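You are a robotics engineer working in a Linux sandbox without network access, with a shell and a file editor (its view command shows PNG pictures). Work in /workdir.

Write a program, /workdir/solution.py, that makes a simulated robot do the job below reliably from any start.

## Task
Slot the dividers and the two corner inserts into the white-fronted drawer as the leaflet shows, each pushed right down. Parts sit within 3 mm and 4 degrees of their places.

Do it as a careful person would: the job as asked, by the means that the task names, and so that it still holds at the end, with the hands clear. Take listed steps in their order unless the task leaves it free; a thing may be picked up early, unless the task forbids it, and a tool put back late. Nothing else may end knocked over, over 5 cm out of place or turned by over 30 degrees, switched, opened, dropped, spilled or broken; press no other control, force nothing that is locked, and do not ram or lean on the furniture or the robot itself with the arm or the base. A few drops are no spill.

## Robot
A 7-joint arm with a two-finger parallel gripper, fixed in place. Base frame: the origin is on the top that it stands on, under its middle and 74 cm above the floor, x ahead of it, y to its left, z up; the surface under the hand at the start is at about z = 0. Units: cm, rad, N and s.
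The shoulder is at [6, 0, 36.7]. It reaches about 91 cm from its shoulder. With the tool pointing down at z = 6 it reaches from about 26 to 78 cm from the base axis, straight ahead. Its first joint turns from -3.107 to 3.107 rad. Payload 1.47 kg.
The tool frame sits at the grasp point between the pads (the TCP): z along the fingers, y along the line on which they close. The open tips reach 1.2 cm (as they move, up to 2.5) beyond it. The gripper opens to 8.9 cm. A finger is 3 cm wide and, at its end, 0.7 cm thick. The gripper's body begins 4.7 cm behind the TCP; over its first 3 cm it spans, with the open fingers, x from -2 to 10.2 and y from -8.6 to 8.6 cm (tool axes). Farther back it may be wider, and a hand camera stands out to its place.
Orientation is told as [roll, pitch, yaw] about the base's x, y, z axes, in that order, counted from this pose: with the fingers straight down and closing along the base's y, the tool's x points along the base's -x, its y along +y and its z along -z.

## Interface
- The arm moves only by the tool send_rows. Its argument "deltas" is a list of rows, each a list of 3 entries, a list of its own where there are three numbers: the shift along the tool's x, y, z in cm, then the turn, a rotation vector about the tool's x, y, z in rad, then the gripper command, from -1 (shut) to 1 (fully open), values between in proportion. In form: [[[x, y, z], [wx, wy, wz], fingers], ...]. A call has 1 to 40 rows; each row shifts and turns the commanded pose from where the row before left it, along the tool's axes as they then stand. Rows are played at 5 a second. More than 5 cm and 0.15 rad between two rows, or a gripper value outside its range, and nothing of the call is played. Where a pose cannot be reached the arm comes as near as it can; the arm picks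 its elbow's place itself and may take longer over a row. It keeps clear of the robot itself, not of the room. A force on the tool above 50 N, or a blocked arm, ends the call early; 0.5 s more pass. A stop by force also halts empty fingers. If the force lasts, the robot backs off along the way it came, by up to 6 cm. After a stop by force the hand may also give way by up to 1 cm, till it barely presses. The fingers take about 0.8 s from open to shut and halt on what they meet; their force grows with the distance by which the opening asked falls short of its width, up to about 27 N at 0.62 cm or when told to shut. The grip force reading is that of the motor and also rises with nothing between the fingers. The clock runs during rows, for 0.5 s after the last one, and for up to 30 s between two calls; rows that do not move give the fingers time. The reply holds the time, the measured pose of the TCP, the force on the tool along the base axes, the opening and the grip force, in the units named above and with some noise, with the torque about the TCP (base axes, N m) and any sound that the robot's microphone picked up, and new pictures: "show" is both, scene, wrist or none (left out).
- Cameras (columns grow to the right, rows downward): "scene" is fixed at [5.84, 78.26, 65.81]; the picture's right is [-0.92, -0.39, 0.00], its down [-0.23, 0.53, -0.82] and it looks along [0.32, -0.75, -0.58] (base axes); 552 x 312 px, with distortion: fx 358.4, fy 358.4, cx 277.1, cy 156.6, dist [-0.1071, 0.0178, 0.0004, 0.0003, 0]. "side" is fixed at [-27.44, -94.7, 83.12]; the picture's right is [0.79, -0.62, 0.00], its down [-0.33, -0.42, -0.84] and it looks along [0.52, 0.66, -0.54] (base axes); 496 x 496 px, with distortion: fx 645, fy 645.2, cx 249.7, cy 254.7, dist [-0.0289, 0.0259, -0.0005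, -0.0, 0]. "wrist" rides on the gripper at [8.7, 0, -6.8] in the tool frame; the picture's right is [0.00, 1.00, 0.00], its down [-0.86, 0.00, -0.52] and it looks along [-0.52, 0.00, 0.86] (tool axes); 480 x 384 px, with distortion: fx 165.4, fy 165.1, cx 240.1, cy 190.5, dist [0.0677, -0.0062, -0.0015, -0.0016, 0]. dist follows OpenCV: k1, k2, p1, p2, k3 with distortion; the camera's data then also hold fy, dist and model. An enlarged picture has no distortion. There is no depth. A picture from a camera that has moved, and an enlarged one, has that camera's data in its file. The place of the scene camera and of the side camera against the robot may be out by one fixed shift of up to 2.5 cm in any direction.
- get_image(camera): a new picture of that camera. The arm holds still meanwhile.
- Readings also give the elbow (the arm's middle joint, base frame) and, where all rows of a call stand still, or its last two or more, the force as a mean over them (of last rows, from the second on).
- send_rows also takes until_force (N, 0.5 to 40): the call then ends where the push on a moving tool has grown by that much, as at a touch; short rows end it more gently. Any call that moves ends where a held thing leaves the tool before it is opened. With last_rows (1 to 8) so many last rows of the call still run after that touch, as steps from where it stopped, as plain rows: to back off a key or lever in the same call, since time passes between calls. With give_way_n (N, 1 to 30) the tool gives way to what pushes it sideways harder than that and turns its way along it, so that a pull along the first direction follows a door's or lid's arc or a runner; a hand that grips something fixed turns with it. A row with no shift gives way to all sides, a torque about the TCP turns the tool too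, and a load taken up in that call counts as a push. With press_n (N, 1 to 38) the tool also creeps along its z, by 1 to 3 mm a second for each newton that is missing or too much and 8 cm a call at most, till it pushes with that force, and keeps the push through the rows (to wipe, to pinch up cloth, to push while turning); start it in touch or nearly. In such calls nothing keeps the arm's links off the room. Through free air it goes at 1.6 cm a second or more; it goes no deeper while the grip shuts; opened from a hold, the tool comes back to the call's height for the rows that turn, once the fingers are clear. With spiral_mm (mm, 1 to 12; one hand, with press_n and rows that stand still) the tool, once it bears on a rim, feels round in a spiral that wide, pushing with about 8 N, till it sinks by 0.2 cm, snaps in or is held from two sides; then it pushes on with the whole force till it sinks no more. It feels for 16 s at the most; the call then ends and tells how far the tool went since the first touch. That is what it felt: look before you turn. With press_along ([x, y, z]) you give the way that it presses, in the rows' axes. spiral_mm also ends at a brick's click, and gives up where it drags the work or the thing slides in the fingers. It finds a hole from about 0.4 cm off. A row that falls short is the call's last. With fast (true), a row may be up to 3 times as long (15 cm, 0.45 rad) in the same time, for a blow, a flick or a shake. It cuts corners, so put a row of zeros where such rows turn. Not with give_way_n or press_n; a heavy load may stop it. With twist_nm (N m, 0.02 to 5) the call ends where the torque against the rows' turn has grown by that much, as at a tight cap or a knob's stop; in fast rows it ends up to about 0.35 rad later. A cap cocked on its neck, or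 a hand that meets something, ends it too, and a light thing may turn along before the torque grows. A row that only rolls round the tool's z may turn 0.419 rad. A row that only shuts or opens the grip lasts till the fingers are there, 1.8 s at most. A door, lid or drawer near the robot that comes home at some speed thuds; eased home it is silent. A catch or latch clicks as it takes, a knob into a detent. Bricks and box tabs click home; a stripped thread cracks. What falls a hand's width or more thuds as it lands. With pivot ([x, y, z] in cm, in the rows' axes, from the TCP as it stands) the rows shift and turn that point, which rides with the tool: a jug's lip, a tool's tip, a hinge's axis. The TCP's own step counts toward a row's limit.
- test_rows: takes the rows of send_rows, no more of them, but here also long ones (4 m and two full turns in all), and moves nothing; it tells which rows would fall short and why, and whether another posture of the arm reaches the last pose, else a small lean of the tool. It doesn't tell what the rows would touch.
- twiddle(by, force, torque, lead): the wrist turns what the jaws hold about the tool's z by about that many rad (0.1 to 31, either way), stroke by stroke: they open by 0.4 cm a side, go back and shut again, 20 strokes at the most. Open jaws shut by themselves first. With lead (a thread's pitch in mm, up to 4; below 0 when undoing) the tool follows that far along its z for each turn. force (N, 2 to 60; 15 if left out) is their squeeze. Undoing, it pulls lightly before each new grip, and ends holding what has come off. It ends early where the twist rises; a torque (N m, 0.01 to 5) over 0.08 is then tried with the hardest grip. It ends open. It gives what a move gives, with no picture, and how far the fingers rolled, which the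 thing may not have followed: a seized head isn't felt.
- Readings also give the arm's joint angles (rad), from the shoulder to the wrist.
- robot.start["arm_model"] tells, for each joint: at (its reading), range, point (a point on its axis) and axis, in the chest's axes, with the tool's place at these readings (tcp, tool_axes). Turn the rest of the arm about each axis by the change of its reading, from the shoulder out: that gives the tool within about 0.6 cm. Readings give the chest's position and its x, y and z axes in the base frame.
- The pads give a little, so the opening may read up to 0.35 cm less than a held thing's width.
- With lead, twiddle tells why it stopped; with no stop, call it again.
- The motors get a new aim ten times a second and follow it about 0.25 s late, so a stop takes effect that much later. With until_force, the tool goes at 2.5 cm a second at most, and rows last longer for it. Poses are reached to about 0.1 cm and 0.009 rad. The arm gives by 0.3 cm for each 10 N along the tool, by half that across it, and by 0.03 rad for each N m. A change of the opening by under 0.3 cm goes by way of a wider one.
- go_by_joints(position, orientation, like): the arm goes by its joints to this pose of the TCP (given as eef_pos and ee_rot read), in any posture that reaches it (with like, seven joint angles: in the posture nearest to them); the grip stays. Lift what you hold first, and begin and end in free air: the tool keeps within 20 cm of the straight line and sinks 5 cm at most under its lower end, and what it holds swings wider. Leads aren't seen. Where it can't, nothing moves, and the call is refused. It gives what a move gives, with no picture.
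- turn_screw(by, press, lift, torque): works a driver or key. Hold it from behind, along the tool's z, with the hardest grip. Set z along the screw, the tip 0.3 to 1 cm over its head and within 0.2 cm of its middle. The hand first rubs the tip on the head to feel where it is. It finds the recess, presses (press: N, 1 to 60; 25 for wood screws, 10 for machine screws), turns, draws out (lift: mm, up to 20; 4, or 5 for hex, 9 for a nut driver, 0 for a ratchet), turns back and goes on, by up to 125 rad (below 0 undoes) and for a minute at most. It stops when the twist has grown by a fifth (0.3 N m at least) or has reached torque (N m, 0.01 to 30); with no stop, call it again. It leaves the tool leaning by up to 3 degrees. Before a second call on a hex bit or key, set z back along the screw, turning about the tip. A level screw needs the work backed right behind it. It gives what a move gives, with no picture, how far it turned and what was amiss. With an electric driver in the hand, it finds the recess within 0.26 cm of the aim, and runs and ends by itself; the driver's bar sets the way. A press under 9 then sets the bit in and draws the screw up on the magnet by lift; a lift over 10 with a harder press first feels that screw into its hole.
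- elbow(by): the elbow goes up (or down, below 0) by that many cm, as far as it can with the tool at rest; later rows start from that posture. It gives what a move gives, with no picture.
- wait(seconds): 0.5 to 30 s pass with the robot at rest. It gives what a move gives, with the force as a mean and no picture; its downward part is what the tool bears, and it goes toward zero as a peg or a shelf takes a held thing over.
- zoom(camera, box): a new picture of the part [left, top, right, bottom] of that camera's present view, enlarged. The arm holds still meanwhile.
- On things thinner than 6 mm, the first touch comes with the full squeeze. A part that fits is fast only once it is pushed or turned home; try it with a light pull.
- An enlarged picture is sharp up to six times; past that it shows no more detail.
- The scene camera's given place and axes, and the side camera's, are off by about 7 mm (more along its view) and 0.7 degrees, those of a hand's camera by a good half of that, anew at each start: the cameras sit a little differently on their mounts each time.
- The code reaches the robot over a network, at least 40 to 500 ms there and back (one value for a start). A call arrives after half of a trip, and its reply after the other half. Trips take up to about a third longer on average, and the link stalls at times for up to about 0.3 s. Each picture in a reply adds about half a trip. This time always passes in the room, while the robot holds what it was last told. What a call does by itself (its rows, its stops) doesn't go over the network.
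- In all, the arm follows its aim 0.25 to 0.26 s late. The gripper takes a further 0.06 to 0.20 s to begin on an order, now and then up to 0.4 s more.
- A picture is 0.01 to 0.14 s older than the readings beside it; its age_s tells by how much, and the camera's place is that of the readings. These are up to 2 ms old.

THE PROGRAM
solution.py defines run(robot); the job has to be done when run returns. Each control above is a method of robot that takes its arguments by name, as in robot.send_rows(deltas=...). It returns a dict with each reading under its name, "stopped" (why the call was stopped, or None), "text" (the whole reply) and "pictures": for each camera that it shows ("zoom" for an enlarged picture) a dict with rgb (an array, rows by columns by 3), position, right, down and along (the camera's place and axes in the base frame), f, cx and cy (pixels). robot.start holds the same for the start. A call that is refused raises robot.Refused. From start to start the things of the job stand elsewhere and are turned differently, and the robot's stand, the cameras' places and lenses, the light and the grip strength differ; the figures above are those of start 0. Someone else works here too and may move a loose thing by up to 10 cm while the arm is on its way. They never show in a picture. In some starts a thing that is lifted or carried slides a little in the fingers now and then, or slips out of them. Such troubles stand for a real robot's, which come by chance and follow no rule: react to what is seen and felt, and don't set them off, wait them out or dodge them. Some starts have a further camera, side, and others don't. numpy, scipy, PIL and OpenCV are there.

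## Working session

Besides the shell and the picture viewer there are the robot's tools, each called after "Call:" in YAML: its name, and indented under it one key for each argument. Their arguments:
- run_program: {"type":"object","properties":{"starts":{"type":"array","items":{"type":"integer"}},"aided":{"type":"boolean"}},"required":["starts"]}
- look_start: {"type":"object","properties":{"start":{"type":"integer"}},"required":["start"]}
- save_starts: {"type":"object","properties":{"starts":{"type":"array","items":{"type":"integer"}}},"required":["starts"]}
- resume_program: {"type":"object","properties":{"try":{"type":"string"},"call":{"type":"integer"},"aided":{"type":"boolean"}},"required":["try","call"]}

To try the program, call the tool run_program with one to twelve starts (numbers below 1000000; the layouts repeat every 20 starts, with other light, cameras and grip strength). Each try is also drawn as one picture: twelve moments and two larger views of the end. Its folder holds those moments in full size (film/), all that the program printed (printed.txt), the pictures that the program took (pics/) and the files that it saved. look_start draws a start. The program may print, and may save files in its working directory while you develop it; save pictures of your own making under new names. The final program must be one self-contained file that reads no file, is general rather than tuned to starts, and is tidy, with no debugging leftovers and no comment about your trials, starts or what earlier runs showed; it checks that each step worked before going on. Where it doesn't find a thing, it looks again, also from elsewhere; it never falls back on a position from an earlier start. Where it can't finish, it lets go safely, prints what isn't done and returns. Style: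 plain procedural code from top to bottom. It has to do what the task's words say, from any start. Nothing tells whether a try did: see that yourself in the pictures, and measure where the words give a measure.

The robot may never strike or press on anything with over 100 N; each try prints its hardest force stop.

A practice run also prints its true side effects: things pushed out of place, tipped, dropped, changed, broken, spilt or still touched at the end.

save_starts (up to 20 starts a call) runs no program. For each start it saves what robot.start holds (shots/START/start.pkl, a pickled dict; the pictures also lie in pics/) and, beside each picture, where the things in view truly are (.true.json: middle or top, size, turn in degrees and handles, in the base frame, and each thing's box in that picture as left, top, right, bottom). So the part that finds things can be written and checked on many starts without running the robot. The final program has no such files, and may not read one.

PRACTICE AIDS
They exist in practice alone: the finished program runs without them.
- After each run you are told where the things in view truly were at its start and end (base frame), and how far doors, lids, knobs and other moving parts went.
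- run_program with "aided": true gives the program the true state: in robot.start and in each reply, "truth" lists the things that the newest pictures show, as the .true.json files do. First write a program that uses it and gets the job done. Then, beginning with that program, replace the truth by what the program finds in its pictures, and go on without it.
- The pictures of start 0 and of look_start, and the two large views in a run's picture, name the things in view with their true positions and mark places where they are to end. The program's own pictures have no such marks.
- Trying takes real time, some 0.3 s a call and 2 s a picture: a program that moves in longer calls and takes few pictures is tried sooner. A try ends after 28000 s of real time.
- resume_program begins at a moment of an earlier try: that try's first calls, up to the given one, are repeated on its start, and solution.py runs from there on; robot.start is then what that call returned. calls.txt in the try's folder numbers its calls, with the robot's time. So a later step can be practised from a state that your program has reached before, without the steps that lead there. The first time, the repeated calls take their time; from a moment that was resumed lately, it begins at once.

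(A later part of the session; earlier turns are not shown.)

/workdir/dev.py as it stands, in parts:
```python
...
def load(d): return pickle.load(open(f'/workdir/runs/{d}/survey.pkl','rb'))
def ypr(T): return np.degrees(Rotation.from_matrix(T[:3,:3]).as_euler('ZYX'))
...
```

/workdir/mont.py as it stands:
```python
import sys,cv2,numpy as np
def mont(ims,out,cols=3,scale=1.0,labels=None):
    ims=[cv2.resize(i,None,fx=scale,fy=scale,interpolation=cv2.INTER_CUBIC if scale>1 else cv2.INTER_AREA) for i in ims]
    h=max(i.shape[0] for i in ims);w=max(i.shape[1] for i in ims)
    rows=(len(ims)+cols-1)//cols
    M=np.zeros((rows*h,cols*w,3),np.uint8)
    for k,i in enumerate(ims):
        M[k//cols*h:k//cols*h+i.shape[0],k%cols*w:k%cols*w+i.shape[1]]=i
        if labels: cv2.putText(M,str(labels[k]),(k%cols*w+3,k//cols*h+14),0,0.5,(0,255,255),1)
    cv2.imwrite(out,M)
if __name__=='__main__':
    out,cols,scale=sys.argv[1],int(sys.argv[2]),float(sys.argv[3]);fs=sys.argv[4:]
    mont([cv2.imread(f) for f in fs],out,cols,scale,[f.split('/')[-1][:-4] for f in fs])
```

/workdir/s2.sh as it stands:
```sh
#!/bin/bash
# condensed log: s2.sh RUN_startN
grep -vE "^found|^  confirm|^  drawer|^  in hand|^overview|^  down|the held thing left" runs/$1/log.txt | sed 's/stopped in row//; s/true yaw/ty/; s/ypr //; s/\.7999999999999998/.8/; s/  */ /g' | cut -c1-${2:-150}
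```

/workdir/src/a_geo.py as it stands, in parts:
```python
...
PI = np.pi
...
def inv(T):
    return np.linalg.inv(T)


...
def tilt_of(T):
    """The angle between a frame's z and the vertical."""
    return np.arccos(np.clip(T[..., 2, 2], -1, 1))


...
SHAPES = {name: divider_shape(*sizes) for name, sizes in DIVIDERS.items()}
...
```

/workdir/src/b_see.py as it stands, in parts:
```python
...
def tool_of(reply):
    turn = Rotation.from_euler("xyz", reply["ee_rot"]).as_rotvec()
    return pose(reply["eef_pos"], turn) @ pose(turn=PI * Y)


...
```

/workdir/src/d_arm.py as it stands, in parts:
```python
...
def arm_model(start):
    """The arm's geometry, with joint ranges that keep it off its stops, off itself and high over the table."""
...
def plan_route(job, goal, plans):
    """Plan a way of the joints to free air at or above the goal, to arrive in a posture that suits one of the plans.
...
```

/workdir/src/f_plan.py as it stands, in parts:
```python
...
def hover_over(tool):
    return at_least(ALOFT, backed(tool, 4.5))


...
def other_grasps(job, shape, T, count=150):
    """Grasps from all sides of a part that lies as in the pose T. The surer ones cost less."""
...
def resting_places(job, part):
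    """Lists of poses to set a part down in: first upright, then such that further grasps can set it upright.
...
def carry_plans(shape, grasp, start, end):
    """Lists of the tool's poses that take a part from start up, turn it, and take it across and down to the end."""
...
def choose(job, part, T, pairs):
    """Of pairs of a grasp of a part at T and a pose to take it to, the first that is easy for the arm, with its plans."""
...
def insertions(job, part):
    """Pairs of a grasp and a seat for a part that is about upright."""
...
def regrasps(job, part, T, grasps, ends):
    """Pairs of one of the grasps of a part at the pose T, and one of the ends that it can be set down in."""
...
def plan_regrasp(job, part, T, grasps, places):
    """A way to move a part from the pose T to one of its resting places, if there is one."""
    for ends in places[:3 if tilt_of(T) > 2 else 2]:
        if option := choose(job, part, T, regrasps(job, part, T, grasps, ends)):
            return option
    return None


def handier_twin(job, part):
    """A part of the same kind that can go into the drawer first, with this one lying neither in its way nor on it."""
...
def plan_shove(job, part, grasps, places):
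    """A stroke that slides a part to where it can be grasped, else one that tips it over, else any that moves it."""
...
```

Call:
run_program:
  starts: [54,55,56,57,58,59]
  aided: true

```text
start 54: the program ran to its end; ended at 1672 s after 740 calls; force stops 0; side effects: none; picture: runs/024_start54/film.png
truly, at the start (base frame, cm): lengthwise divider middle [33.5, 14.8, 3.7], turned 0.0 degrees; lengthwise divider middle [33.5, 20.0, 3.7], turned 0.0 degrees; lengthwise divider middle [33.5, 25.2, 3.7], turned 0.0 degrees; long cross divider middle [33.5, -30.8, 3.7], turned 0.0 degrees; medium cross divider middle [26.7, -36.0, 3.7], turned 0.0 degrees; medium cross divider middle [26.7, -41.2, 3.7], turned 0.0 degrees; short cross divider middle [44.0, -36.0, 3.7], turned 0.0 degrees; short cross divider middle [44.0, -41.2, 3.7], turned 0.0 degrees; corner insert middle [41.7, 30.9, 4.0], turned 85.0 degrees; corner insert middle [40.8, -50.0, 4.0], turned 12.0 degrees; drawer leaflet middle [61.8, -8.0, 13.3], turned -90.0 degrees; maple drawer box middle [33.5, -8.0, 5.0], turned -90.0 degrees; drawer job board middle [33.5, -8.0, 1.0], turned -90.0 degrees
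truly, at the end (base frame, cm): lengthwise divider middle [34.4, -15.5, 4.5], turned 0.0 degrees; lengthwise divider middle [34.4, -8.0, 4.5], turned 0.0 degrees; lengthwise divider middle [34.3, -0.5, 4.5], turned 0.0 degrees; long cross divider middle [40.4, -8.0, 4.5], turned 90.0 degrees; medium cross divider middle [34.3, -1.0, 4.5], turned -90.0 degrees; medium cross divider middle [28.4, -15.0, 4.5], turned 90.0 degrees; short cross divider middle [34.4, -18.8, 4.5], turned 90.0 degrees; short cross divider middle [28.3, 2.8, 4.5], turned -90.0 degrees; corner insert middle [43.5, 3.3, 4.8], turned 90.0 degrees; corner insert middle [43.6, -19.2, 4.8], turned 90.0 degrees; maple drawer box middle [33.5, -8.0, 5.0], turned -90.0 degrees; drawer job board middle [33.5, -8.0, 1.0], turned -90.0 degrees; drawer leaflet middle [61.8, -8.0, 13.3], turned -90.0 degrees

start 55: the program ran to its end; ended at 1542 s after 731 calls; force stops 0; side effects: none; picture: runs/024_start55/film.png
truly, at the start (base frame, cm): lengthwise divider middle [33.5, 14.8, 3.7], turned 0.0 degrees; lengthwise divider middle [33.5, 20.0, 3.7], turned 0.0 degrees; lengthwise divider middle [33.5, 25.2, 3.7], turned 0.0 degrees; long cross divider middle [33.5, -30.8, 3.7], turned 0.0 degrees; medium cross divider middle [26.7, -36.0, 3.7], turned 0.0 degrees; medium cross divider middle [26.7, -41.2, 3.7], turned 0.0 degrees; short cross divider middle [44.0, -36.0, 3.7], turned 0.0 degrees; short cross divider middle [44.0, -41.2, 3.7], turned 0.0 degrees; corner insert middle [37.0, 31.5, 4.0], turned 47.0 degrees; corner insert middle [38.5, -48.2, 4.0], turned 0.0 degrees; drawer leaflet middle [61.8, -8.0, 13.3], turned -90.0 degrees; maple drawer box middle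 [33.5, -8.0, 5.0], turned -90.0 degrees; drawer job board middle [33.5, -8.0, 1.0], turned -90.0 degrees
truly, at the end (base frame, cm): lengthwise divider middle [34.3, -15.5, 4.5], turned 0.0 degrees; lengthwise divider middle [34.4, -8.0, 4.5], turned -180.0 degrees; lengthwise divider middle [34.4, -0.5, 4.5], turned 0.0 degrees; long cross divider middle [40.3, -8.0, 4.5], turned 90.0 degrees; medium cross divider middle [34.3, -1.0, 4.5], turned -90.0 degrees; medium cross divider middle [28.4, -15.1, 4.5], turned 90.0 degrees; short cross divider middle [28.4, 2.8, 4.5], turned -90.0 degrees; short cross divider middle [34.3, -18.8, 4.5], turned 90.0 degrees; corner insert middle [43.5, 3.4, 4.8], turned 90.0 degrees; corner insert middle [43.5, -19.3, 4.8], turned 90.0 degrees; maple drawer box middle [33.5, -8.0, 5.0], turned -90.0 degrees; drawer job board middle [33.5, -8.0, 1.0], turned -90.0 degrees; drawer leaflet middle [61.8, -8.0, 13.3], turned -90.0 degrees

start 56: the program ran to its end; ended at 1657 s after 785 calls; force stops 0; side effects: none; picture: runs/024_start56/film.png
truly, at the start (base frame, cm): lengthwise divider middle [33.5, 14.8, 3.7], turned 0.0 degrees; lengthwise divider middle [33.5, 20.0, 3.7], turned 0.0 degrees; lengthwise divider middle [33.5, 25.2, 3.7], turned 0.0 degrees; long cross divider middle [33.5, -30.8, 3.7], turned 0.0 degrees; medium cross divider middle [26.7, -36.0, 3.7], turned 0.0 degrees; medium cross divider middle [26.7, -41.2, 3.7], turned 0.0 degrees; short cross divider middle [44.0, -36.0, 3.7], turned 0.0 degrees; short cross divider middle [44.0, -41.2, 3.7], turned 0.0 degrees; corner insert middle [44.6, 31.6, 4.0], turned 131.0 degrees; corner insert middle [35.5, -49.2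, 4.0], turned 17.0 degrees; drawer leaflet middle [62.0, -8.0, 13.3], turned -91.0 degrees; maple drawer box middle [33.5, -8.0, 5.0], turned -90.0 degrees; drawer job board middle [33.5, -8.0, 1.0], turned -90.0 degrees
truly, at the end (base frame, cm): lengthwise divider middle [34.3, -15.4, 4.5], turned 0.0 degrees; lengthwise divider middle [34.3, -8.0, 4.5], turned 0.0 degrees; lengthwise divider middle [34.3, -0.5, 4.5], turned 0.0 degrees; long cross divider middle [40.3, -8.0, 4.5], turned -90.0 degrees; medium cross divider middle [34.3, -1.0, 4.5], turned -90.0 degrees; medium cross divider middle [28.3, -15.0, 4.5], turned 90.0 degrees; short cross divider middle [28.3, 2.8, 4.5], turned -90.0 degrees; short cross divider middle [34.3, -18.7, 4.5], turned 90.0 degrees; corner insert middle [43.6, 3.6, 4.8], turned 90.0 degrees; corner insert middle [43.5, -19.3, 4.8], turned 91.0 degrees; maple drawer box middle [33.5, -8.0, 5.0], turned -90.0 degrees; drawer job board middle [33.5, -8.0, 1.0], turned -90.0 degrees; drawer leaflet middle [62.0, -8.0, 13.3], turned -91.0 degrees

start 57: the program ran to its end; ended at 1438 s after 557 calls; force stops 4, the hardest at 59 N; side effects: none; picture: runs/024_start57/film.png
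truly, at the start (base frame, cm): lengthwise divider middle [33.5, 9.8, 3.7], turned 0.0 degrees; lengthwise divider middle [33.5, 15.0, 3.7], turned 0.0 degrees; lengthwise divider middle [33.5, 20.2, 3.7], turned 0.0 degrees; long cross divider middle [33.5, -35.8, 3.7], turned 0.0 degrees; medium cross divider middle [26.7, -41.0, 3.7], turned 0.0 degrees; medium cross divider middle [26.7, -46.2, 3.7], turned 0.0 degrees; short cross divider middle [44.0, -41.0, 3.7], turned 0.0 degrees; short cross divider middle [44.0, -46.2, 3.7], turned 0.0 degrees; corner insert middle [38.5, 27.2, 4.0], turned 0.0 degrees; corner insert middle [38.5, -53.2, 4.0], turned 0.0 degrees; drawer leaflet middle [61.8, -13.0, 13.3], turned -90.0 degrees; maple drawer box middle [33.5, -13.0, 5.0], turned -90.0 degrees; drawer job board middle [33.5, -13.0, 1.0], turned -90.0 degrees
truly, at the end (base frame, cm): lengthwise divider middle [31.2, -20.5, 4.5], turned -8.0 degrees; lengthwise divider middle [32.3, -13.1, 4.5], turned -8.0 degrees; lengthwise divider middle [33.2, -5.7, 4.5], turned -8.0 degrees; long cross divider middle [31.5, -32.8, 1.9], turned -8.0 degrees; medium cross divider middle [26.7, -41.5, 3.6], turned 0.0 degrees; medium cross divider middle [26.7, -46.2, 3.7], turned 0.0 degrees; short cross divider middle [44.0, -41.5, 3.6], turned 0.0 degrees; short cross divider middle [44.0, -46.2, 3.7], turned 0.0 degrees; corner insert middle [38.5, 27.2, 4.0], turned 0.0 degrees; corner insert middle [38.5, -53.2, 4.0], turned 0.0 degrees; maple drawer box middle [31.3, -12.9, 5.0], turned -98.0 degrees; drawer job board middle [33.5, -13.0, 1.0], turned -90.0 degrees; drawer leaflet middle [61.8, -13.0, 13.3], turned -90.0 degrees
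Stopped: dev limit. Not fitted: long, medium, medium, short, short, teal, white.

start 58: the program ran to its end; ended at 988 s after 414 calls; force stops 0; side effects: none; picture: runs/024_start58/film.png
truly, at the start (base frame, cm): lengthwise divider middle [33.5, 14.8, 3.7], turned 0.0 degrees; lengthwise divider middle [33.5, 20.0, 3.7], turned 0.0 degrees; lengthwise divider middle [33.5, 25.2, 3.7], turned 0.0 degrees; long cross divider middle [33.5, -30.8, 3.7], turned 0.0 degrees; medium cross divider middle [26.7, -36.0, 3.7], turned 0.0 degrees; medium cross divider middle [26.7, -41.2, 3.7], turned 0.0 degrees; short cross divider middle [44.0, -36.0, 3.7], turned 0.0 degrees; short cross divider middle [44.0, -41.2, 3.7], turned 0.0 degrees; corner insert middle [38.5, 32.2, 4.0], turned 0.0 degrees; corner insert middle [38.5, -48.2, 4.0], turned 0.0 degrees; maple drawer box middle [33.5, -8.0, 5.0], turned -90.0 degrees; drawer job board middle [33.5, -8.0, 1.0], turned -90.0 degrees; drawer leaflet middle [61.8, -8.0, 13.3], turned -90.0 degrees
truly, at the end (base frame, cm): lengthwise divider middle [34.3, -15.5, 4.5], turned 0.0 degrees; lengthwise divider middle [34.3, -8.0, 4.5], turned 0.0 degrees; lengthwise divider middle [34.3, -0.5, 4.5], turned 0.0 degrees; long cross divider middle [40.3, -8.0, 4.5], turned 90.0 degrees; medium cross divider middle [34.3, -1.0, 4.5], turned -90.0 degrees; medium cross divider middle [28.3, -15.0, 4.5], turned 90.0 degrees; short cross divider middle [28.3, 2.8, 4.5], turned -90.0 degrees; short cross divider middle [34.3, -18.8, 4.5], turned 90.0 degrees; corner insert middle [43.6, 3.4, 4.8], turned -90.0 degrees; corner insert middle [43.6, -19.5, 4.8], turned 90.0 degrees; maple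 drawer box middle [33.5, -8.0, 5.0], turned -90.0 degrees; drawer job board middle [33.5, -8.0, 1.0], turned -90.0 degrees; drawer leaflet middle [61.8, -8.0, 13.3], turned -90.0 degrees

start 59: the program ran to its end; ended at 1513 s after 755 calls; force stops 0; side effects: none; picture: runs/024_start59/film.png
truly, at the start (base frame, cm): lengthwise divider middle [33.5, 4.8, 3.7], turned 0.0 degrees; lengthwise divider middle [33.5, 10.0, 3.7], turned 0.0 degrees; lengthwise divider middle [33.5, 15.2, 3.7], turned 0.0 degrees; long cross divider middle [33.5, -40.8, 3.7], turned 0.0 degrees; medium cross divider middle [26.7, -46.0, 3.7], turned 0.0 degrees; medium cross divider middle [26.7, -51.2, 3.7], turned 0.0 degrees; short cross divider middle [44.0, -46.0, 3.7], turned 0.0 degrees; short cross divider middle [44.0, -51.2, 3.7], turned 0.0 degrees; corner insert middle [37.9, 20.8, 4.0], turned -180.0 degrees; corner insert middle [38.5, -58.2, 4.0], turned 0.0 degrees; maple drawer box middle [33.5, -18.0, 5.0], turned -90.0 degrees; drawer job board middle [33.5, -18.0, 1.0], turned -90.0 degrees
truly, at the end (base frame, cm): lengthwise divider middle [34.4, -25.5, 4.5], turned 0.0 degrees; lengthwise divider middle [34.4, -18.0, 4.5], turned 0.0 degrees; lengthwise divider middle [34.4, -10.5, 4.5], turned 0.0 degrees; long cross divider middle [40.4, -18.0, 4.5], turned 90.0 degrees; medium cross divider middle [34.4, -11.0, 4.5], turned -90.0 degrees; medium cross divider middle [28.4, -25.1, 4.5], turned 90.0 degrees; short cross divider middle [27.7, -16.3, 4.5], turned 1.0 degrees; short cross divider middle [44.0, -51.2, 3.7], turned 0.0 degrees; corner insert middle [37.9, 20.8, 4.0], turned -180.0 degrees; corner insert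 middle [38.5, -58.2, 4.0], turned 0.0 degrees; maple drawer box middle [33.5, -18.0, 5.0], turned -90.0 degrees; drawer job board middle [33.5, -18.0, 1.0], turned -90.0 degrees; drawer leaflet middle [62.6, -19.2, 13.3], turned -89.0 degrees
Stopped: the short part can't be found. Not fitted: short, short, teal, white.
```

```bash
cd /workdir; ./s2.sh 024_start57 190 | sed -n '/^long/,$p' | grep -v "^ entry\|^ pressed" | head -75
```

```text
long 358.7
 hover 0.12 373.6 slant 0.0 grasp [2.3 0. 2.05] 0.6 1.8 to [ 40.29 -13.01 4.5 ]
 DROP at row 2 of 30
 LOST 0.0 [35.93, -35.62, 15.4] 387.5
long 387.5
 search 0 0.95 0.78 at [ 33.6 -38. 2.3] [-180 0 -90] err [-0.04 -0.02 0.08] ty 0 tilt 90 417.3
 search 1 0.96 0.75 at [ 33.6 -38. 2.3] [-180 0 -90] err [-0.04 -0.01 0.07] ty 0 tilt 90 463.5
 neighbour 0.33 at [ 26.7 -41.1 2.3] [0 8 0] err [-0.03 0.44 -1.29] ty 0 tilt 14
 neighbour 0.28 at [ 43.8 -41.1 4.1] [ 0 -6 -1] err [-0.24 0.42 0.55] ty 0 tilt 14
 REGRASP
 hover 0.1 499.6 slant 0.0 grasp [-3.62 -1.98 0. ] 5.5 8.3 to [ 37.49 -28.71 8.25]
 set down -0.01 5.47
long 521.1
 search 0 0.99 0.86 at [ 37.5 -28.8 8.3] [ 0 0 90] err [-0.04 -0.05 0.11] ty 0 tilt 90 557.7
 REGRASP
 hover 0.08 594.2 slant 0.0 grasp [-0.71 0.09 -0. ] 5.5 8.3 to [ 37.49 -28.71 8.25]
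 LOST 0.01 [36.78, -28.81, 13.06] 605.3
long 605.3
 search 0 0.99 0.73 at [ 36.9 -33.2 1.9] [ 0 0 -103] err [-0.05 -0.06 0.01] ty 0 tilt 103 637.9
 search 1 0.98 0.79 at [ 36.9 -33.1 2. ] [ 0 0 -104] err [-0.06 -0.04 0.05] ty 0 tilt 103 684.6
 neighbour 0.43 at [ 26.8 -40.9 4.7] [ 0 0 -1] err [0.12 0.61 1.11] ty 0 tilt 14
 neighbour 0.43 at [ 43.9 -40.9 3.8] [ 0 -1 -3] err [-0.08 0.59 0.21] ty 0 tilt 14
 SHOVE push [ 53.92 -37.34 4.09] 13.0 [-6.2 -0. 0. ]
 shoved [-2.65 -0. 0. ] [0.6, -0.3, 0.3]
long 741.8
 search 0 0.98 0.73 at [ 34.8 -32.5 1.9] [179 0 101] err [-0.03 -0. 0.1 ] ty -1 tilt 102 776.8
 SHOVE push [ 51.11 -32.93 4.43] 8.0 [-9.2 -0. 0. ]
 shoved [-0.86 -0. 0. ] [0.4, -0.5, -0.3]
long 828.3
 search 0 0.96 0.76 at [ 33.9 -32.5 1.9] [177 0 100] err [-0.03 0.03 0.11] ty -3 tilt 101 863.1
 neighbour 0.39 at [ 43.9 -41.1 4.2] [ 0 -1 4] err [-0.12 0.43 0.6 ] ty 0 tilt 14
 SHOVE push [ 49.59 -28.88 3.69] 0.0 [-0.16 -3.2 0. ]
 shoved [-0.14 -2.8 0. ] [0.5, 0.0, 0.4]
long 919.2
 search 0 0.92 0.79 at [ 33.6 -33.4 2.1] [173 1 100] err [-0.09 -0.04 0.09] ty -7 tilt 100 955.3
 neighbour 0.43 at [ 26.7 -41. 4.4] [0 0 2] err [0.02 0.47 0.78] ty 0 tilt 14
 neighbour 0.41 at [ 43.8 -41. 4.2] [-1 -3 2] err [-0.18 0.48 0.64] ty 0 tilt 14
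 SHOVE push [ 50.78 -35.65 3.67] 5.0 [-3.18 0.37 0. ]
 shoved [-1.15 0.13 0. ] [0.0, 0.3, 0.1]
long 1010.7
 search 0 0.82 0.82 at [ 32.1 -32.9 2. ] [ -7 -1 -99] err [-0.09 -0. 0.14] ty -7 tilt 99 1045.0
 neighbour 0.44 at [ 26.7 -41.2 4. ] [0 0 4] err [-0. 0.29 0.4 ] ty 0 tilt 14
 neighbour 0.47 at [ 43.9 -41.3 3.7] [0 0 7] err [-0.05 0.24 0.13] ty 0 tilt 14
 SHOVE push [ 49.43 -32.82 3.46] 0.0 [-6.2 -0. 0. ]
 shoved [-0.32 -0. 0. ] [-0.8, -0.3, 0.0]
long 1097.9
 search 0 0.75 0.69 at [ 31.4 -32.8 2.1] [172 1 97] err [-0.09 0.05 0.17] ty -8 tilt 99 1133.0
 neighbour 0.47 at [ 26.7 -41.3 3.8] [-1 1 6] err [-0.01 0.24 0.22] ty 0 tilt 14
 neighbour 0.52 at [ 43.9 -41.2 3.7] [ 1 -2 8] err [-0.11 0.29 0.15] ty 0 tilt 14
 SHOVE push [ 16.86 -26.24 3.44] 0.0 [ 0. -9.2 0. ]
 ! send_rows 1173.0 [16.9, -26.26, 11.57] F [-0.4, -1.1, 3.3] op 0.01 5: the force on the tool passed its limit at 50 N (the [] []
long 1174.5
 search 0 0.75 0.68 at [ 31.4 -32.8 2.1] [ -8 -1 -97] err [-0.09 0.03 0.16] ty -8 tilt 99 1208.3
 neighbour 0.4 at [ 26.7 -41.2 4.1] [0 0 3] err [-0.02 0.32 0.5 ] ty 0 tilt 14
 neighbour 0.53 at [ 43.9 -41.2 3.7] [ 1 -2 8] err [-0.11 0.26 0.11] ty 0 tilt 14
 SHOVE push [ 16.9 -26.63 3.47] 5.0 [ 0. -7.7 0. ]
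 ! send_rows 1250.6 [16.5, -26.63, 11.7] F [0.0, 0.9, 4.1] op 0.55 5: the force on the tool passed its limit at 50 N (the [] []
long 1252.2
 search 0 0.8 0.73 at [ 31.4 -32.8 2. ] [172 1 99] err [-0.09 0.04 0.13] ty -8 tilt 99 1294.2
 neighbour 0.4 at [ 26.7 -41.2 4.1] [0 0 1] err [-0.02 0.29 0.5 ] ty 0 tilt 14
 neighbour 0.49 at [ 43.9 -41.2 3.8] [ 1 -1 7] err [-0.1 0.27 0.17] ty 0 tilt 14
 SHOVE push [ 16.17 -26.9 3.46] 16.0 [ 0. -9.2 0. ]
 ! send_rows 1338.8 [14.76, -26.96, 11.58] F [-1.0, 0.9, 3.2] op 0.0 5: the force on the tool passed its limit at 59 N (the [] []
long 1340.3
 search 0 0.77 0.74 at [ 31.4 -32.8 2. ] [ -8 -1 -98] err [-0.09 0.03 0.12] ty -8 tilt 99 1378.5
 neighbour 0.4 at [ 26.7 -41.2 4.1] [0 0 1] err [-0.03 0.27 0.51] ty 0 tilt 14
 neighbour 0.53 at [ 43.9 -41.2 3.7] [ 1 -1 8] err [-0.11 0.28 0.13] ty 0 tilt 14
 SHOVE push [ 16.61 -26.37 3.83] 21.0 [ 0. -9.2 0. ]
 ! send_rows 1419.9 [15.06, -26.24, 11.72] F [-1.3, 0.7, 1.6] op 1.32 4: the force on the tool passed its limit at 50 N (the [] []
long 1421.5
STUCK dev limit
VERDICT [('lengthwise', (array([-3.09, 0.01, -0. ]), 0)), ('lengthwise', (array([-1.99, -0.09, -0. ]), 0)), ('lengthwise', (array([-1.09, -0.19, -0. ]), 0)), ('long', (array([ -8.79, -19.79,
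end None
```

```bash
cd /workdir && ./s2.sh 024_start59 190 | grep -v "^ entry\|^ pressed" | tail -22; for s in 54 55 56 58; do echo == $s; ./s2.sh 024_start$s 110 | grep -E "DROP|LOST|search|SHOVE|TWIN|BLOCK|EMPTY|REGRASP|NO PLAN|WON|VERD" | sed 's/ err.*\] ty/ ty/' | awk '{printf "%s | ", $0} /LOST|VERD/ {print ""}' | sed 's/  */ /g; s/search/s/g; s/DROP at row [0-9]* of [0-9]* |//g' | cut -c1-900; done
```

```text
 search 0 0.71 0.75 at [ 32.9 -18.7 9.3] [-90 6 -1] err [ 0.08 -0.03 0.05] ty -90 tilt 6 454.7
 search 1 0.66 0.75 at [ 32.9 -18.7 9.1] [-90 6 -1] err [ 0.06 -0.03 -0.06] ty -90 tilt 6 510.7
 hover 0.12 530.9 slant 6.0 grasp [1.9 0. 2.05] 0.6 1.8 to [ 34.36 -10.95 4.45]
medium 560.5
 hover 0.12 572.8 slant 0.0 grasp [1.9 0. 2.05] 0.6 1.8 to [ 28.4 -25.05 4.45]
short 610.6
 hover 0.5 627.6 slant 0.0 grasp [1. 0. 2.05] 0.6 1.8 to [28.42 -7.25 4.45]
 ! elbow 645.3 [28.27, -8.2, 15.66] F [0.1, -0.1, -0.6] op 0.6 ['row 1'] []
short 671.2
 ! refused [ 30.14 -16.2 20.5 ] [ 0.88 0.38 -1.96 2.64 -2.15 -0.76 1.29] [ 0.65 -0.07 -1.33 2.59 -1.26 0.13 1.23] it found no way there; nothing moved
 search 0 0.18 0.42 at [ 27.7 -16.5 4.8] [ 1 2 -4] err [-0.01 -0.22 0.33] ty 1 tilt 0 711.5
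 search 1 0.04 0.36 at [ 29.4 -16.7 4.5] [ 1 0 -9] err [ 1.69 -0.42 -0.04] ty 1 tilt 0 835.4
 search 2 0.09 0.0 at [ 19. -64.2 5.1] [-144 49 -61] err [-25.04 -12.98 1.42] ty 0 tilt 0 954.3
 search 3 0.16 0.0 at [ 17.7 -64.7 4.7] [ 38 -48 -120] err [-26.34 -13.48 1.01] ty 0 tilt 0 1077.1
 search 4 0.06 0.0 at [ 40.4 -15. 4.5] [ 91 -2 180] err [12.72 1.26 0.01] ty 1 tilt 0 1199.3
 search 5 0.04 0.0 at [ 49. -51.5 7. ] [-150 87 91] err [ 4.96 -0.34 3.31] ty 0 tilt 0 1320.4
 ! send_rows 1409.8 [45.72, -64.27, 20.3] F [0.8, 0.8, -0.2] op 8.82 ['row 3 (row 3: the arm is stretched; short by 0.4 cm and 0.0 rad)'] []
 ! send_rows 1424.9 [43.12, -64.01, 20.53] F [0.5, 0.5, -0.2] op 8.82 ['row 16 (row 16: the arm is stretched; short by 0.3 cm and 0.087 rad)'] []
 search 6 0.06 0.0 at [ 29.3 -24.7 11.8] [ 46 -36 -32] err [ 1.61 -8.38 7.3 ] ty 1 tilt 0 1424.9
STUCK the short part can't be found
VERDICT [('short', (array([-0.7 , -9.1 , 0.05]), 0)), ('short', (array([-6.7 , 12.5 , 0.05]), 0)), ('teal', (array([ -5.05, -28.8 , -0.8 ]), 0)), ('white', (array([-5.65, 27.4 , -0.8 ]), 0))
end None
== 54
  LOST 0.0 [33.66, -5.79, 15.63] 318.1 | 
 s 0 0.92 0.67 at [ 35.1 -11.2 7.6] [-89 0 -89] ty -89 tilt 90 361.3 | s 1 0.96 0.68 at [ 35.1 -11.2 7.6] [-89 0 -90] ty -89 tilt 90 412.6 | REGRASP | s 0 0.89 0.77 at [ 37.9 -23.8 8.3] [-180 0 -90] ty -180 tilt 90 492.2 | REGRASP | s 0 0.51 0.59 at [ 33.3 -30.9 3.7] [-180 0 0] ty -180 tilt 0 588.2 |  LOST 0.0 [38.62, -20.11, 15.63] 738.1 | 
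 s 0 0.64 0.47 at [ 40.7 -35.1 4.6] [ 91 -2 -180] ty 91 tilt 180 767.7 | s 1 0.84 0.58 at [ 40.7 -35.1 4.7] [ 91 0 -180] ty 91 tilt 180 808.6 | REGRASP | s 0 0.99 0.45 at [ 33.6 -33.2 2.4] [ 0 0 -97] ty 0 tilt 90 890.0 | TWIN | s 0 0.99 0.47 at [ 33.6 -33.2 2.3] [ 0 0 -93] ty 0 tilt 90 999.2 | SHOVE push [ 27.06 -33.8 3.47] 11.0 [13.7 0.03 0. ] | s 0 1.0 0.53 at [ 33.6 -33.2 2.3] [ 0 1 -92] ty 0 tilt 90 1077.8 | SHOVE push [ 27.02 -33.7 3.55] 2.0 [13.7 0.03 0. ] | s 0 1.01 0.49 at [ 33.6 -33.2 2.3] [ 0 0 -92] ty 0 tilt 90 1147.0 | SHOVE push [ 40.22 -33.6 3.53] 4.0 [-13.7 -0.03 0. ] | s 0 0.82 0.52 at [ 20.3 -33. 2.4] [ -2 -14 -90] ty -2 tilt 90 1235.2 | REGRASP | s 0 0.83 0.55 at [ 37.7 -23.9 8.3] [-180 0 -89] ty -180 tilt 90 1333.0 | REGRASP | s 0 0.43 0.54 at [ 33.5 -30.9 3.7] [180 0 0] ty 180 tilt 0 1427.7 | s 1 0.5 0.6 at [ 33.5 -30.8 3.9] [180 0 0] ty 180 tilt 0 1473.2 | VERDICT ok
== 55
  LOST 0.01 [34.16, -2.3, 15.6] 182.3 | 
 s 0 0.68 0.73 at [34.3 2.4 8.3] [180 0 -89] ty 0 tilt 90 213.1 | s 1 0.64 0.63 at [34.3 2.4 8.3] [ 0 0 90] ty 0 tilt 90 268.1 | REGRASP | s 0 0.59 0.73 at [33.2 14.7 3.7] [0 0 0] ty -180 tilt 0 364.3 |  LOST 0.0 [33.73, 25.31, 15.49] 458.6 | 
 s 0 0.54 0.72 at [33.7 25.2 3.7] [0 0 0] ty 0 tilt 0 496.1 | s 0 0.45 0.0 at [ 33.6 -31. 3.9] [ 0 0 -7] ty 0 tilt 0 588.3 | s 1 0.68 0.62 at [ 33.6 -30.9 3.8] [180 0 0] ty 0 tilt 0 630.3 | LOST 0.0 [42.89, -34.26, 15.54] 820.8 | 
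 s 0 0.67 0.55 at [ 38.1 -40.6 4.7] [-62 -47 91] ty -62 tilt 90 845.8 | s 1 0.64 0.48 at [ 38.1 -40.6 4.7] [-62 -47 89] ty -62 tilt 90 883.8 | REGRASP | s 0 0.73 0.55 at [ 44.2 -36.1 3.7] [0 0 0] ty 0 tilt 0 970.0 |  LOST 0.01 [42.15, -35.74, 15.6] 1018.7 | 
 s 0 0.65 0.61 at [ 38.6 -35.9 3.8] [-1 0 0] ty -1 tilt 0 1041.2 | s 1 0.64 0.44 at [ 38.6 -36. 3.7] [-1 0 0] ty -1 tilt 0 1083.4 |  LOST 0.0 [37.06, 31.52, 16.74] 1283.2 | 
 s 0 1.29 0.58 at [37.2 31.5 4.1] [169 1 1] ty -11 tilt 0 1305.4 | WON'T GO | s 0 1.32 0.44 at [ 42.4 -49.7 4.1] [-90 1 0] ty -90 tilt 0 1442.2 | VERDICT ok 1542.0 | 
== 56
  LOST 0.01 [31.84, -32.49, 15.58] 251.3 | 
 s 0 0.82 0.72 at [ 32.6 -31. 7.4] [ 35 -4 -84] ty 35 tilt 84 275.1 | REGRASP | EMPTY 1.19 | s 0 0.86 0.7 at [ 33.1 -31.7 7.6] [-136 3 87] ty 44 tilt 86 367.6 | REGRASP | EMPTY 1.05 | s 0 0.84 0.65 at [ 34.2 -32.2 7.6] [ 57 -4 -88] ty 57 tilt 87 441.6 | REGRASP | EMPTY 1.0 | s 0 0.85 0.7 at [ 33.8 -32.5 7.6] [-118 4 88] ty 62 tilt 88 517.8 | REGRASP | EMPTY 1.56 | s 0 0.83 0.73 at [ 33.2 -32.3 7.5] [-116 4 88] ty 64 tilt 88 595.7 | REGRASP | EMPTY 1.53 | s 0 0.82 0.69 at [ 32.9 -32.3 7.5] [-114 4 88] ty 66 tilt 88 676.8 | REGRASP | EMPTY 1.14 | s 0 0.8 0.69 at [ 32.9 -32.9 7.5] [ 72 -5 -88] ty 72 tilt 88 754.9 | REGRASP | EMPTY 1.07 | s 0 0.83 0.7 at [ 32.1 -32.2 7.5] [ 70 -4 -89] ty 70 tilt 88 835.0 | REGRASP | EMPTY 1.64 | s 0 0.84 0.68 at [ 32. -32.3 7.6] [ 70 -5 -89] ty 70 tilt 88 913.8 | REGRASP | EMPTY 1.07 | s 0 0.83 0.7 at [ 33.3 -32.9 7.5] [-112 5 88] ty 68 tilt 88 996.8 | REGRA
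 s 0 0.7 0.65 at [ 43.9 -41.3 4.7] [90 1 0] ty 90 tilt 0 1441.5 | s 1 0.74 0.63 at [ 43.9 -41.3 4.7] [90 0 0] ty 90 tilt 0 1481.7 | VERDICT ok 1657.2 | 
== 58
  LOST 0.0 [33.58, 12.09, 15.66] 136.2 | 
 s 0 0.95 0.77 at [33.3 14.8 3.8] [180 0 1] ty 0 tilt 0 186.6 |  LOST 0.04 [27.38, -25.06, 15.62] 521.8 | 
 s 0 0.4 0.78 at [ 27.4 -33.4 4.7] [90 0 0] ty 90 tilt 0 570.2 | s 1 0.5 0.78 at [ 27.4 -33.4 4.8] [90 0 0] ty 90 tilt 0 623.1 | VERDICT ok 987.0 | 
```

```bash
cd /workdir && grep -A12 "^short 610" runs/024_start59/log.txt | cut -c1-170; echo; grep -B8 -A4 "WON'T" runs/024_start55/log.txt | cut -c1-170; echo; ./s2.sh 024_start56 170 | sed -n '/LOST/,$p' | grep -E "hover|EMPTY|neigh|set down|search" | head -48 | cut -c1-130
```

```text
short 610.6
  confirm 1 0.4 0.74 at [ 44.1 -46.    3.6] ypr [0 0 0] err [ 0.08 -0.04 -0.05] true yaw 0 tilt 0
  hover 0.5 627.6 slant 0.0 grasp [1.   0.   2.05] 0.6 1.7999999999999998 to [28.42 -7.25  4.45]
  confirm 2 0.23 0.7 at [ 44.1 -46.    3.6] ypr [0 0 0] err [ 0.08 -0.02 -0.05] true yaw 0 tilt 0
     ! elbow 645.3 [28.27, -8.2, 15.66] F [0.1, -0.1, -0.6] op 0.6  ['row 1'] []
  drawer [0.01 0.07] 0.02 0.87
  in hand at [28.3 -7.2 13.7] ypr [-90   0   0] err [-0.03 -0.5   0.17] true yaw -90 tilt 0
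  entry 0 5 1.68 [0.07, -0.03, -0.05]
  down 8 2.42
  pressed 1.42 671.2
short 671.2
     ! refused [ 30.14 -16.2   20.5 ] [ 0.88  0.38 -1.96  2.64 -2.15 -0.76  1.29] [ 0.65 -0.07 -1.33  2.59 -1.26  0.13  1.23] it found no way there; nothing moved
  search 0 0.18 0.42 at [ 27.7 -16.5   4.8] ypr [ 1  2 -4] err [-0.01 -0.22  0.33] true yaw 1 tilt 0 711.5

  hover 0.13 1339.4 slant 1.0 grasp [0.  0.  2.8] 5.4 7.2 to [43.48  3.43  4.88]
  drawer [-0.04 -0.16] -0.21 0.62
  in hand at [43.6  3.3 14.2] ypr [90  0  0] err [0.06 2.81 0.26] true yaw -90 tilt 3
  entry 0 5 0.49 [-0.09, 0.02, 0.05]
  entry 0.25 5 0.51 [-0.04, 0.07, 0.02]
  entry -0.25 5 0.49 [-0.1, 0.06, -0.03]
  entry 0.5 5 0.56 [-0.05, 0.05, 0.0]
  entry -0.5 5 0.52 [-0.06, 0.05, -0.01]
  WON'T GO
  set down 0.23 5.36
white 1412.1
  search 0 1.32 0.44 at [ 42.4 -49.7   4.1] ypr [-90   1   0] err [ 0.08 -0.02  0.09] true yaw -90 tilt 0 1442.2
  hover 0.12 1475.7 slant 1.0 grasp [0.  0.  2.8] 5.4 7.2 to [43.51  3.22  4.88]

 search 0 0.82 0.72 at [ 32.6 -31. 7.4] [ 35 -4 -84] err [-0.05 0.06 0.03] ty 35 tilt 84 275.1
 neighbour 0.33 at [ 26.7 -35.9 3.5] [1 1 4] err [ 0.01 0.63 -0.14] ty 0 tilt 14
 neighbour 0.31 at [ 26.9 -41.2 3.8] [ 0 7 -3] err [0.16 0.54 0.24] ty 0 tilt 14
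 neighbour 0.78 at [ 44. -35.9 3.7] [0 0 1] err [-0.03 0.06 0.02] ty 0 tilt 0
 hover 1.14 323.7 slant 58.0 grasp [-6.26 -0.58 2.59] 0.6 3.4 to [ 33.46 -30.76 3.68]
 EMPTY 1.19
 search 0 0.86 0.7 at [ 33.1 -31.7 7.6] [-136 3 87] err [-0.04 0.04 0. ] ty 44 tilt 86 367.6
 neighbour 0.38 at [ 26.6 -36. 3.5] [ 0 -1 2] err [-0.05 0.5 -0.14] ty 0 tilt 14
 neighbour 0.34 at [ 26.8 -41.1 3.6] [0 4 0] err [ 0.08 0.63 -0.05] ty 0 tilt 14
 neighbour 0.77 at [ 44. -35.9 3.7] [0 0 1] err [-0.03 0.07 0.01] ty 0 tilt 0
 hover 0.27 403.1 slant 62.0 grasp [1.11 0.78 3.03] 0.6 3.4 to [ 33.46 -30.76 3.68]
 EMPTY 1.05
 search 0 0.84 0.65 at [ 34.2 -32.2 7.6] [ 57 -4 -88] err [ 0.04 -0.04 0.05] ty 57 tilt 87 441.6
 neighbour 0.43 at [ 26.6 -36. 3.5] [ 1 -3 2] err [-0.11 0.5 -0.12] ty 0 tilt 14
 neighbour 0.34 at [ 26.8 -41.3 4.3] [-1 2 -1] err [0.07 0.44 0.71] ty 0 tilt 14
 neighbour 0.75 at [ 44. -35.9 3.7] [0 0 1] err [-0.02 0.07 0.03] ty 0 tilt 0
 neighbour 0.77 at [ 44. -41.2 3.7] [0 0 0] err [-0.01 0.04 0.03] ty 0 tilt 0
 neighbour 0.72 at [ 35.5 -49.2 4. ] [17 0 0] err [0.02 0.04 0.04] ty 17 tilt 0
 hover 0.29 478.4 slant 61.0 grasp [-2.77 -0.54 2.47] 0.6 3.4 to [ 33.46 -30.76 3.68]
 EMPTY 1.0
 search 0 0.85 0.7 at [ 33.8 -32.5 7.6] [-118 4 88] err [-0.02 0.01 0.05] ty 62 tilt 88 517.8
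 neighbour 0.42 at [ 26.7 -36. 3.5] [ 0 -6 4] err [-0.04 0.48 -0.08] ty 0 tilt 14
 neighbour 0.51 at [ 26.7 -41.5 3.8] [0 0 5] err [0.01 0.24 0.18] ty 0 tilt 14
 neighbour 0.79 at [ 44. -35.9 3.8] [0 0 1] err [-0.03 0.09 0.05] ty 0 tilt 0
 neighbour 0.76 at [ 44. -41.2 3.7] [ 0 0 -1] err [-0.01 0.02 0.04] ty 0 tilt 0
 neighbour 0.73 at [ 35.5 -49.2 4.1] [17 0 0] err [0.02 0.05 0.05] ty 17 tilt 0
 hover 0.44 554.9 slant 63.0 grasp [14.5 0.41 1.58] 0.6 3.4 to [ 33.46 -30.76 3.68]
 EMPTY 1.56
 search 0 0.83 0.73 at [ 33.2 -32.3 7.5] [-116 4 88] err [ 0.01 -0.02 0.05] ty 64 tilt 88 595.7
 neighbour 0.4 at [ 26.7 -36. 3.3] [0 0 3] err [ 0.01 0.48 -0.34] ty 0 tilt 14
 neighbour 0.78 at [ 44. -35.9 3.7] [0 0 0] err [-0.02 0.06 0.02] ty 0 tilt 0
 neighbour 0.77 at [ 44. -41.2 3.7] [ 0 0 -1] err [-0.01 0.02 0.01] ty 0 tilt 0
 neighbour 0.75 at [ 35.5 -49.1 4. ] [17 0 0] err [0.03 0.06 0.04] ty 17 tilt 0
 hover 0.5 632.7 slant 63.0 grasp [14.76 0.49 2.2 ] 0.6 3.4 to [ 33.46 -30.76 3.68]
 EMPTY 1.53
 search 0 0.82 0.69 at [ 32.9 -32.3 7.5] [-114 4 88] err [-0.04 -0.03 0.04] ty 66 tilt 88 676.8
 neighbour 0.35 at [ 26.7 -36. 3. ] [0 2 2] err [ 0.01 0.52 -0.63] ty 0 tilt 14
 neighbour 0.77 at [ 44. -36. 3.7] [0 0 0] err [-0.03 0.04 -0.01] ty 0 tilt 0
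 neighbour 0.74 at [ 35.5 -49.2 4. ] [17 0 0] err [0.01 0.02 0.02] ty 17 tilt 0
 hover 0.25 712.5 slant 62.0 grasp [-0.78 0.66 2.82] 0.6 3.4 to [ 33.46 -30.76 3.68]
 EMPTY 1.14
 search 0 0.8 0.69 at [ 32.9 -32.9 7.5] [ 72 -5 -88] err [-0.05 0.02 -0.02] ty 72 tilt 88 754.9
 neighbour 0.36 at [ 26.8 -35.9 4.3] [ 0 -2 0] err [0.06 0.64 0.74] ty 0 tilt 14
 neighbour 0.77 at [ 44. -35.9 3.7] [0 0 0] err [-0.04 0.05 -0.01] ty 0 tilt 0
 neighbour 0.73 at [ 44. -41.2 3.7] [ 0 0 -1] err [-0.02 -0.01 -0.04] ty 0 tilt 0
 neighbour 0.7 at [ 35.5 -49.2 4. ] [17 0 0] err [0.01 0.01 0.02] ty 17 tilt 0
 hover 0.75 793.8 slant 63.0 grasp [-15.83 -0.82 0.02] 0.6 3.4 to [ 33.46 -30.76 3.68]
 EMPTY 1.07
```

View /workdir/runs/024_start57/film.png

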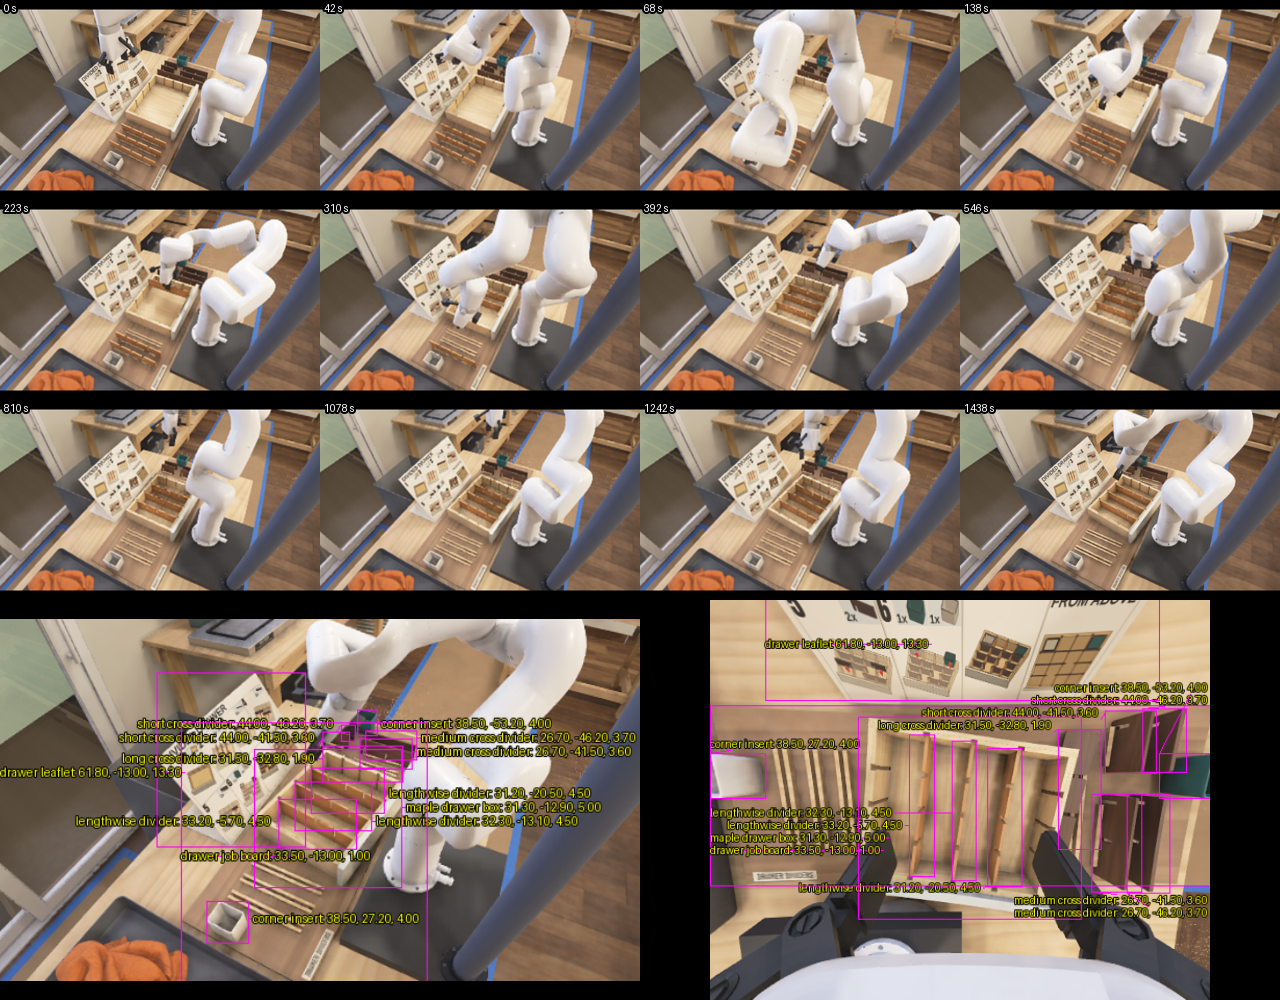

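```bash
cd /workdir && cat > t47.py <<'P'
# replay planning for a logged case: t47.py RUN_startN caseNo
from dev import *
def case_job(run,k):
    cache=f'/tmp/{run}.cases'
    if not os.path.exists(cache):
        L=pickle.load(open(f'runs/{run}/log.pkl','rb'));out=[];last=None
        for r in L:
            if 'joint angles' in r: last={k:v for k,v in r.items() if k not in('pictures','truth')}
            if r['call']=='case': out.append((r,last))
        pickle.dump(out,open(cache,'wb'))
    c,last=pickle.load(open(cache,'rb'))[k]
    s=pickle.load(open('shots/0/start.pkl','rb'))
    job=dict(reply=last,aim=tool_of(last),arm=arm_model(s),board=c['board'],drawer=c['drawer'],rng=np.random.default_rng(0),shunned=[],parts=[dict(p,shape=SHAPES[p['kind']]) for p in c['parts']])
    part=job['parts'][c['index']];part['pose']=c['T'];return job,part
def show(job,part):
    t0=time.time();P=resting_places(job,part);G=other_grasps(job,part['shape'],part['pose'])
    print('==',part['kind'],part['pose'][:3,3].round(1),ypr(part['pose']).round(),'places',[len(p) for p in P],round(time.time()-t0,1))
    o=choose(job,part,part['pose'],insertions(job,part)) or plan_regrasp(job,part,part['pose'],G,P)
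    if o:
        t=part['pose']@o['tool'];e=o['end']@inv(o['held'])
        print('  grasp',o['tool'][:3,3].round(1),o['width'],o['opening'],'slant',np.degrees(PI-tilt_of(t)).round(),'yaw',ypr(t)[0].round(),'-> end',o['end'][:3,3].round(1),ypr(o['end']).round(),'slant',np.degrees(PI-tilt_of(e)).round(),'cost',round(o['cost'],2))
    else:
        print('  twin',handier_twin(job,part) is not None);o=plan_shove(job,part,G,P);print('  shove',o and {k:((v[:3,3].round(1),ypr(v).round()) if k=='tool' else v) for k,v in o.items()})
    print('  time',round(time.time()-t0,1))
if __name__=='__main__':
    for k in sys.argv[2:]: show(*case_job(sys.argv[1],int(k)))
P
cat > t48.py <<'P'
from t47 import *
job,part=case_job('024_start57',2);T=part['pose'];print(T[:3,3],ypr(T))
P=resting_places(job,part);G=other_grasps(job,part['shape'],T);print([len(p) for p in P],[p[:3,3].round(1) for p in P[0]])
for grasp,end in islice(regrasps(job,part,T,G,P[0]),14):
    plans=carry_plans(part['shape'],grasp,T,end);t=T@grasp['tool']
    print(grasp['tool'][:3,3].round(1),ypr(t).round(),end[:3,3].round(1),ypr(end).round(),round(plan_route(job,hover_over(t),plans)[2],2))
P
OMP_NUM_THREADS=1 timeout 500 python3 t48.py 2>&1 | grep -v Warn; grep -h "confirm" runs/02[234]_*/log.txt | awk '$4<0.45' | cut -c1-130 | head -20
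```

```text
[ 33.563 -38.01    2.271] [-179.962   -0.162  -89.973]
[8, 6, 10] [array([33.5, 20.2,  3.7]), array([33.5, 20.2,  3.7]), array([33.5,  9.8,  3.7]), array([33.5,  9.8,  3.7]), array([33.5, 15. ,  3.7]), array([33.5, 15. ,  3.7]), array([ 33.5, -35.8,   3.7]), array([ 33.5, -35.8,   3.7])]
  confirm 1 0.44 0.43 at [33.5 15.5  3.7] ypr [-179    0    0] err [-0.01 -0.22  0.14] true yaw 0 tilt 12
  confirm 2 0.4 0.44 at [33.5 15.5  3.7] ypr [-179    0    0] err [-0.   -0.23  0.14] true yaw 0 tilt 12
  confirm 2 0.24 0.44 at [ 26.7 -36.4   3.7] ypr [-1  0  0] err [-0.01  0.1   0.08] true yaw 0 tilt 14
```

```bash
cd /workdir && grep -h "confirm" runs/02[234]_*/log.txt | awk '$4<0.62' | sort -k4 -n | sed 's/ypr.*err/err/' | cut -c1-110 | head -24; grep -c search runs/024_start57/log.txt;  grep search runs/024_start57/log.txt | head -6 | cut -c1-80
```

```text
  confirm 1 0.44 0.43 at [33.5 15.5  3.7] err [-0.01 -0.22  0.14] true yaw 0 tilt 12
  confirm 2 0.24 0.44 at [ 26.7 -36.4   3.7] err [-0.01  0.1   0.08] true yaw 0 tilt 14
  confirm 2 0.4 0.44 at [33.5 15.5  3.7] err [-0.   -0.23  0.14] true yaw 0 tilt 12
  confirm 5 0.47 0.45 at [ 38.6 -58.2   4.1] err [ 0.06 -0.04  0.09] true yaw 0 tilt 0
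  confirm 2 0.21 0.49 at [ 44.2 -42.3   3.7] err [ 0.07 -0.65  0.13] true yaw 0 tilt 14
  confirm 1 0.2 0.5 at [ 44.1 -41.8   3.7] err [ 0.02 -0.09  0.13] true yaw 0 tilt 14
  confirm 1 0.39 0.5 at [ 26.7 -36.4   3.7] err [-0.01  0.12  0.08] true yaw 0 tilt 14
  confirm 1 0.54 0.52 at [ 38.6 -48.3   4.1] err [ 0.06 -0.07  0.08] true yaw 0 tilt 0
  confirm 2 0.57 0.54 at [ 38.5 -48.2   4.1] err [ 0.05 -0.04  0.08] true yaw 0 tilt 0
  confirm 5 0.25 0.55 at [ 38.6 -35.9   3.7] err [ 0.04 -0.03  0.03] true yaw -1 tilt 0
  confirm 2 0.36 0.56 at [ 26.7 -26.    3.7] err [ 0.02 -0.02  0.  ] true yaw 0 tilt 0
  confirm 5 0.35 0.56 at [ 33.3 -30.8   3.7] err [-0.06 -0.03  0.01] true yaw -180 tilt 0
  confirm 1 0.45 0.57 at [ 41.3 -40.4   4. ] err [ 0.13 -0.01  0.  ] true yaw -92 tilt 0
  confirm 2 0.44 0.57 at [ 41.4 -40.4   4. ] err [ 0.19 -0.01  0.  ] true yaw -92 tilt 0
  confirm 2 0.53 0.58 at [ 38.5 -53.2   4.1] err [ 0.01 -0.02  0.05] true yaw 0 tilt 0
  confirm 1 0.29 0.59 at [ 26.8 -31.    3.7] err [0.06 0.03 0.02] true yaw 0 tilt 0
  confirm 1 0.51 0.59 at [ 37.  -41.5   4.1] err [0.07 0.02 0.07] true yaw 161 tilt 0
  confirm 5 0.31 0.59 at [ 44.2 -36.1   3.7] err [-0.01 -0.06  0.03] true yaw 0 tilt 0
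  confirm 1 0.43 0.6 at [ 41.3 -47.2   4.1] err [-0.13  0.06  0.07] true yaw 78 tilt 0
  confirm 1 0.52 0.6 at [ 38.5 -53.2   4.1] err [ 0.02 -0.03  0.05] true yaw 0 tilt 0
  confirm 1 0.44 0.61 at [ 44.  -36.1   3.7] err [-0.01 -0.06  0.03] true yaw 0 tilt 0
14
  search 0 0.95 0.78 at [33.5  9.8  3.8] ypr [-180    0   -1] err [0.03 0.05 0.0
  search 0 0.95 0.78 at [ 33.6 -38.    2.3] ypr [-180    0  -90] err [-0.04 -0.0
  search 1 0.96 0.75 at [ 33.6 -38.    2.3] ypr [-180    0  -90] err [-0.04 -0.0
  search 0 0.99 0.86 at [ 37.5 -28.8   8.3] ypr [ 0  0 90] err [-0.04 -0.05  0.1
  search 0 0.99 0.73 at [ 36.9 -33.2   1.9] ypr [   0    0 -103] err [-0.05 -0.0
  search 1 0.98 0.79 at [ 36.9 -33.1   2. ] ypr [   0    0 -104] err [-0.06 -0.0
```

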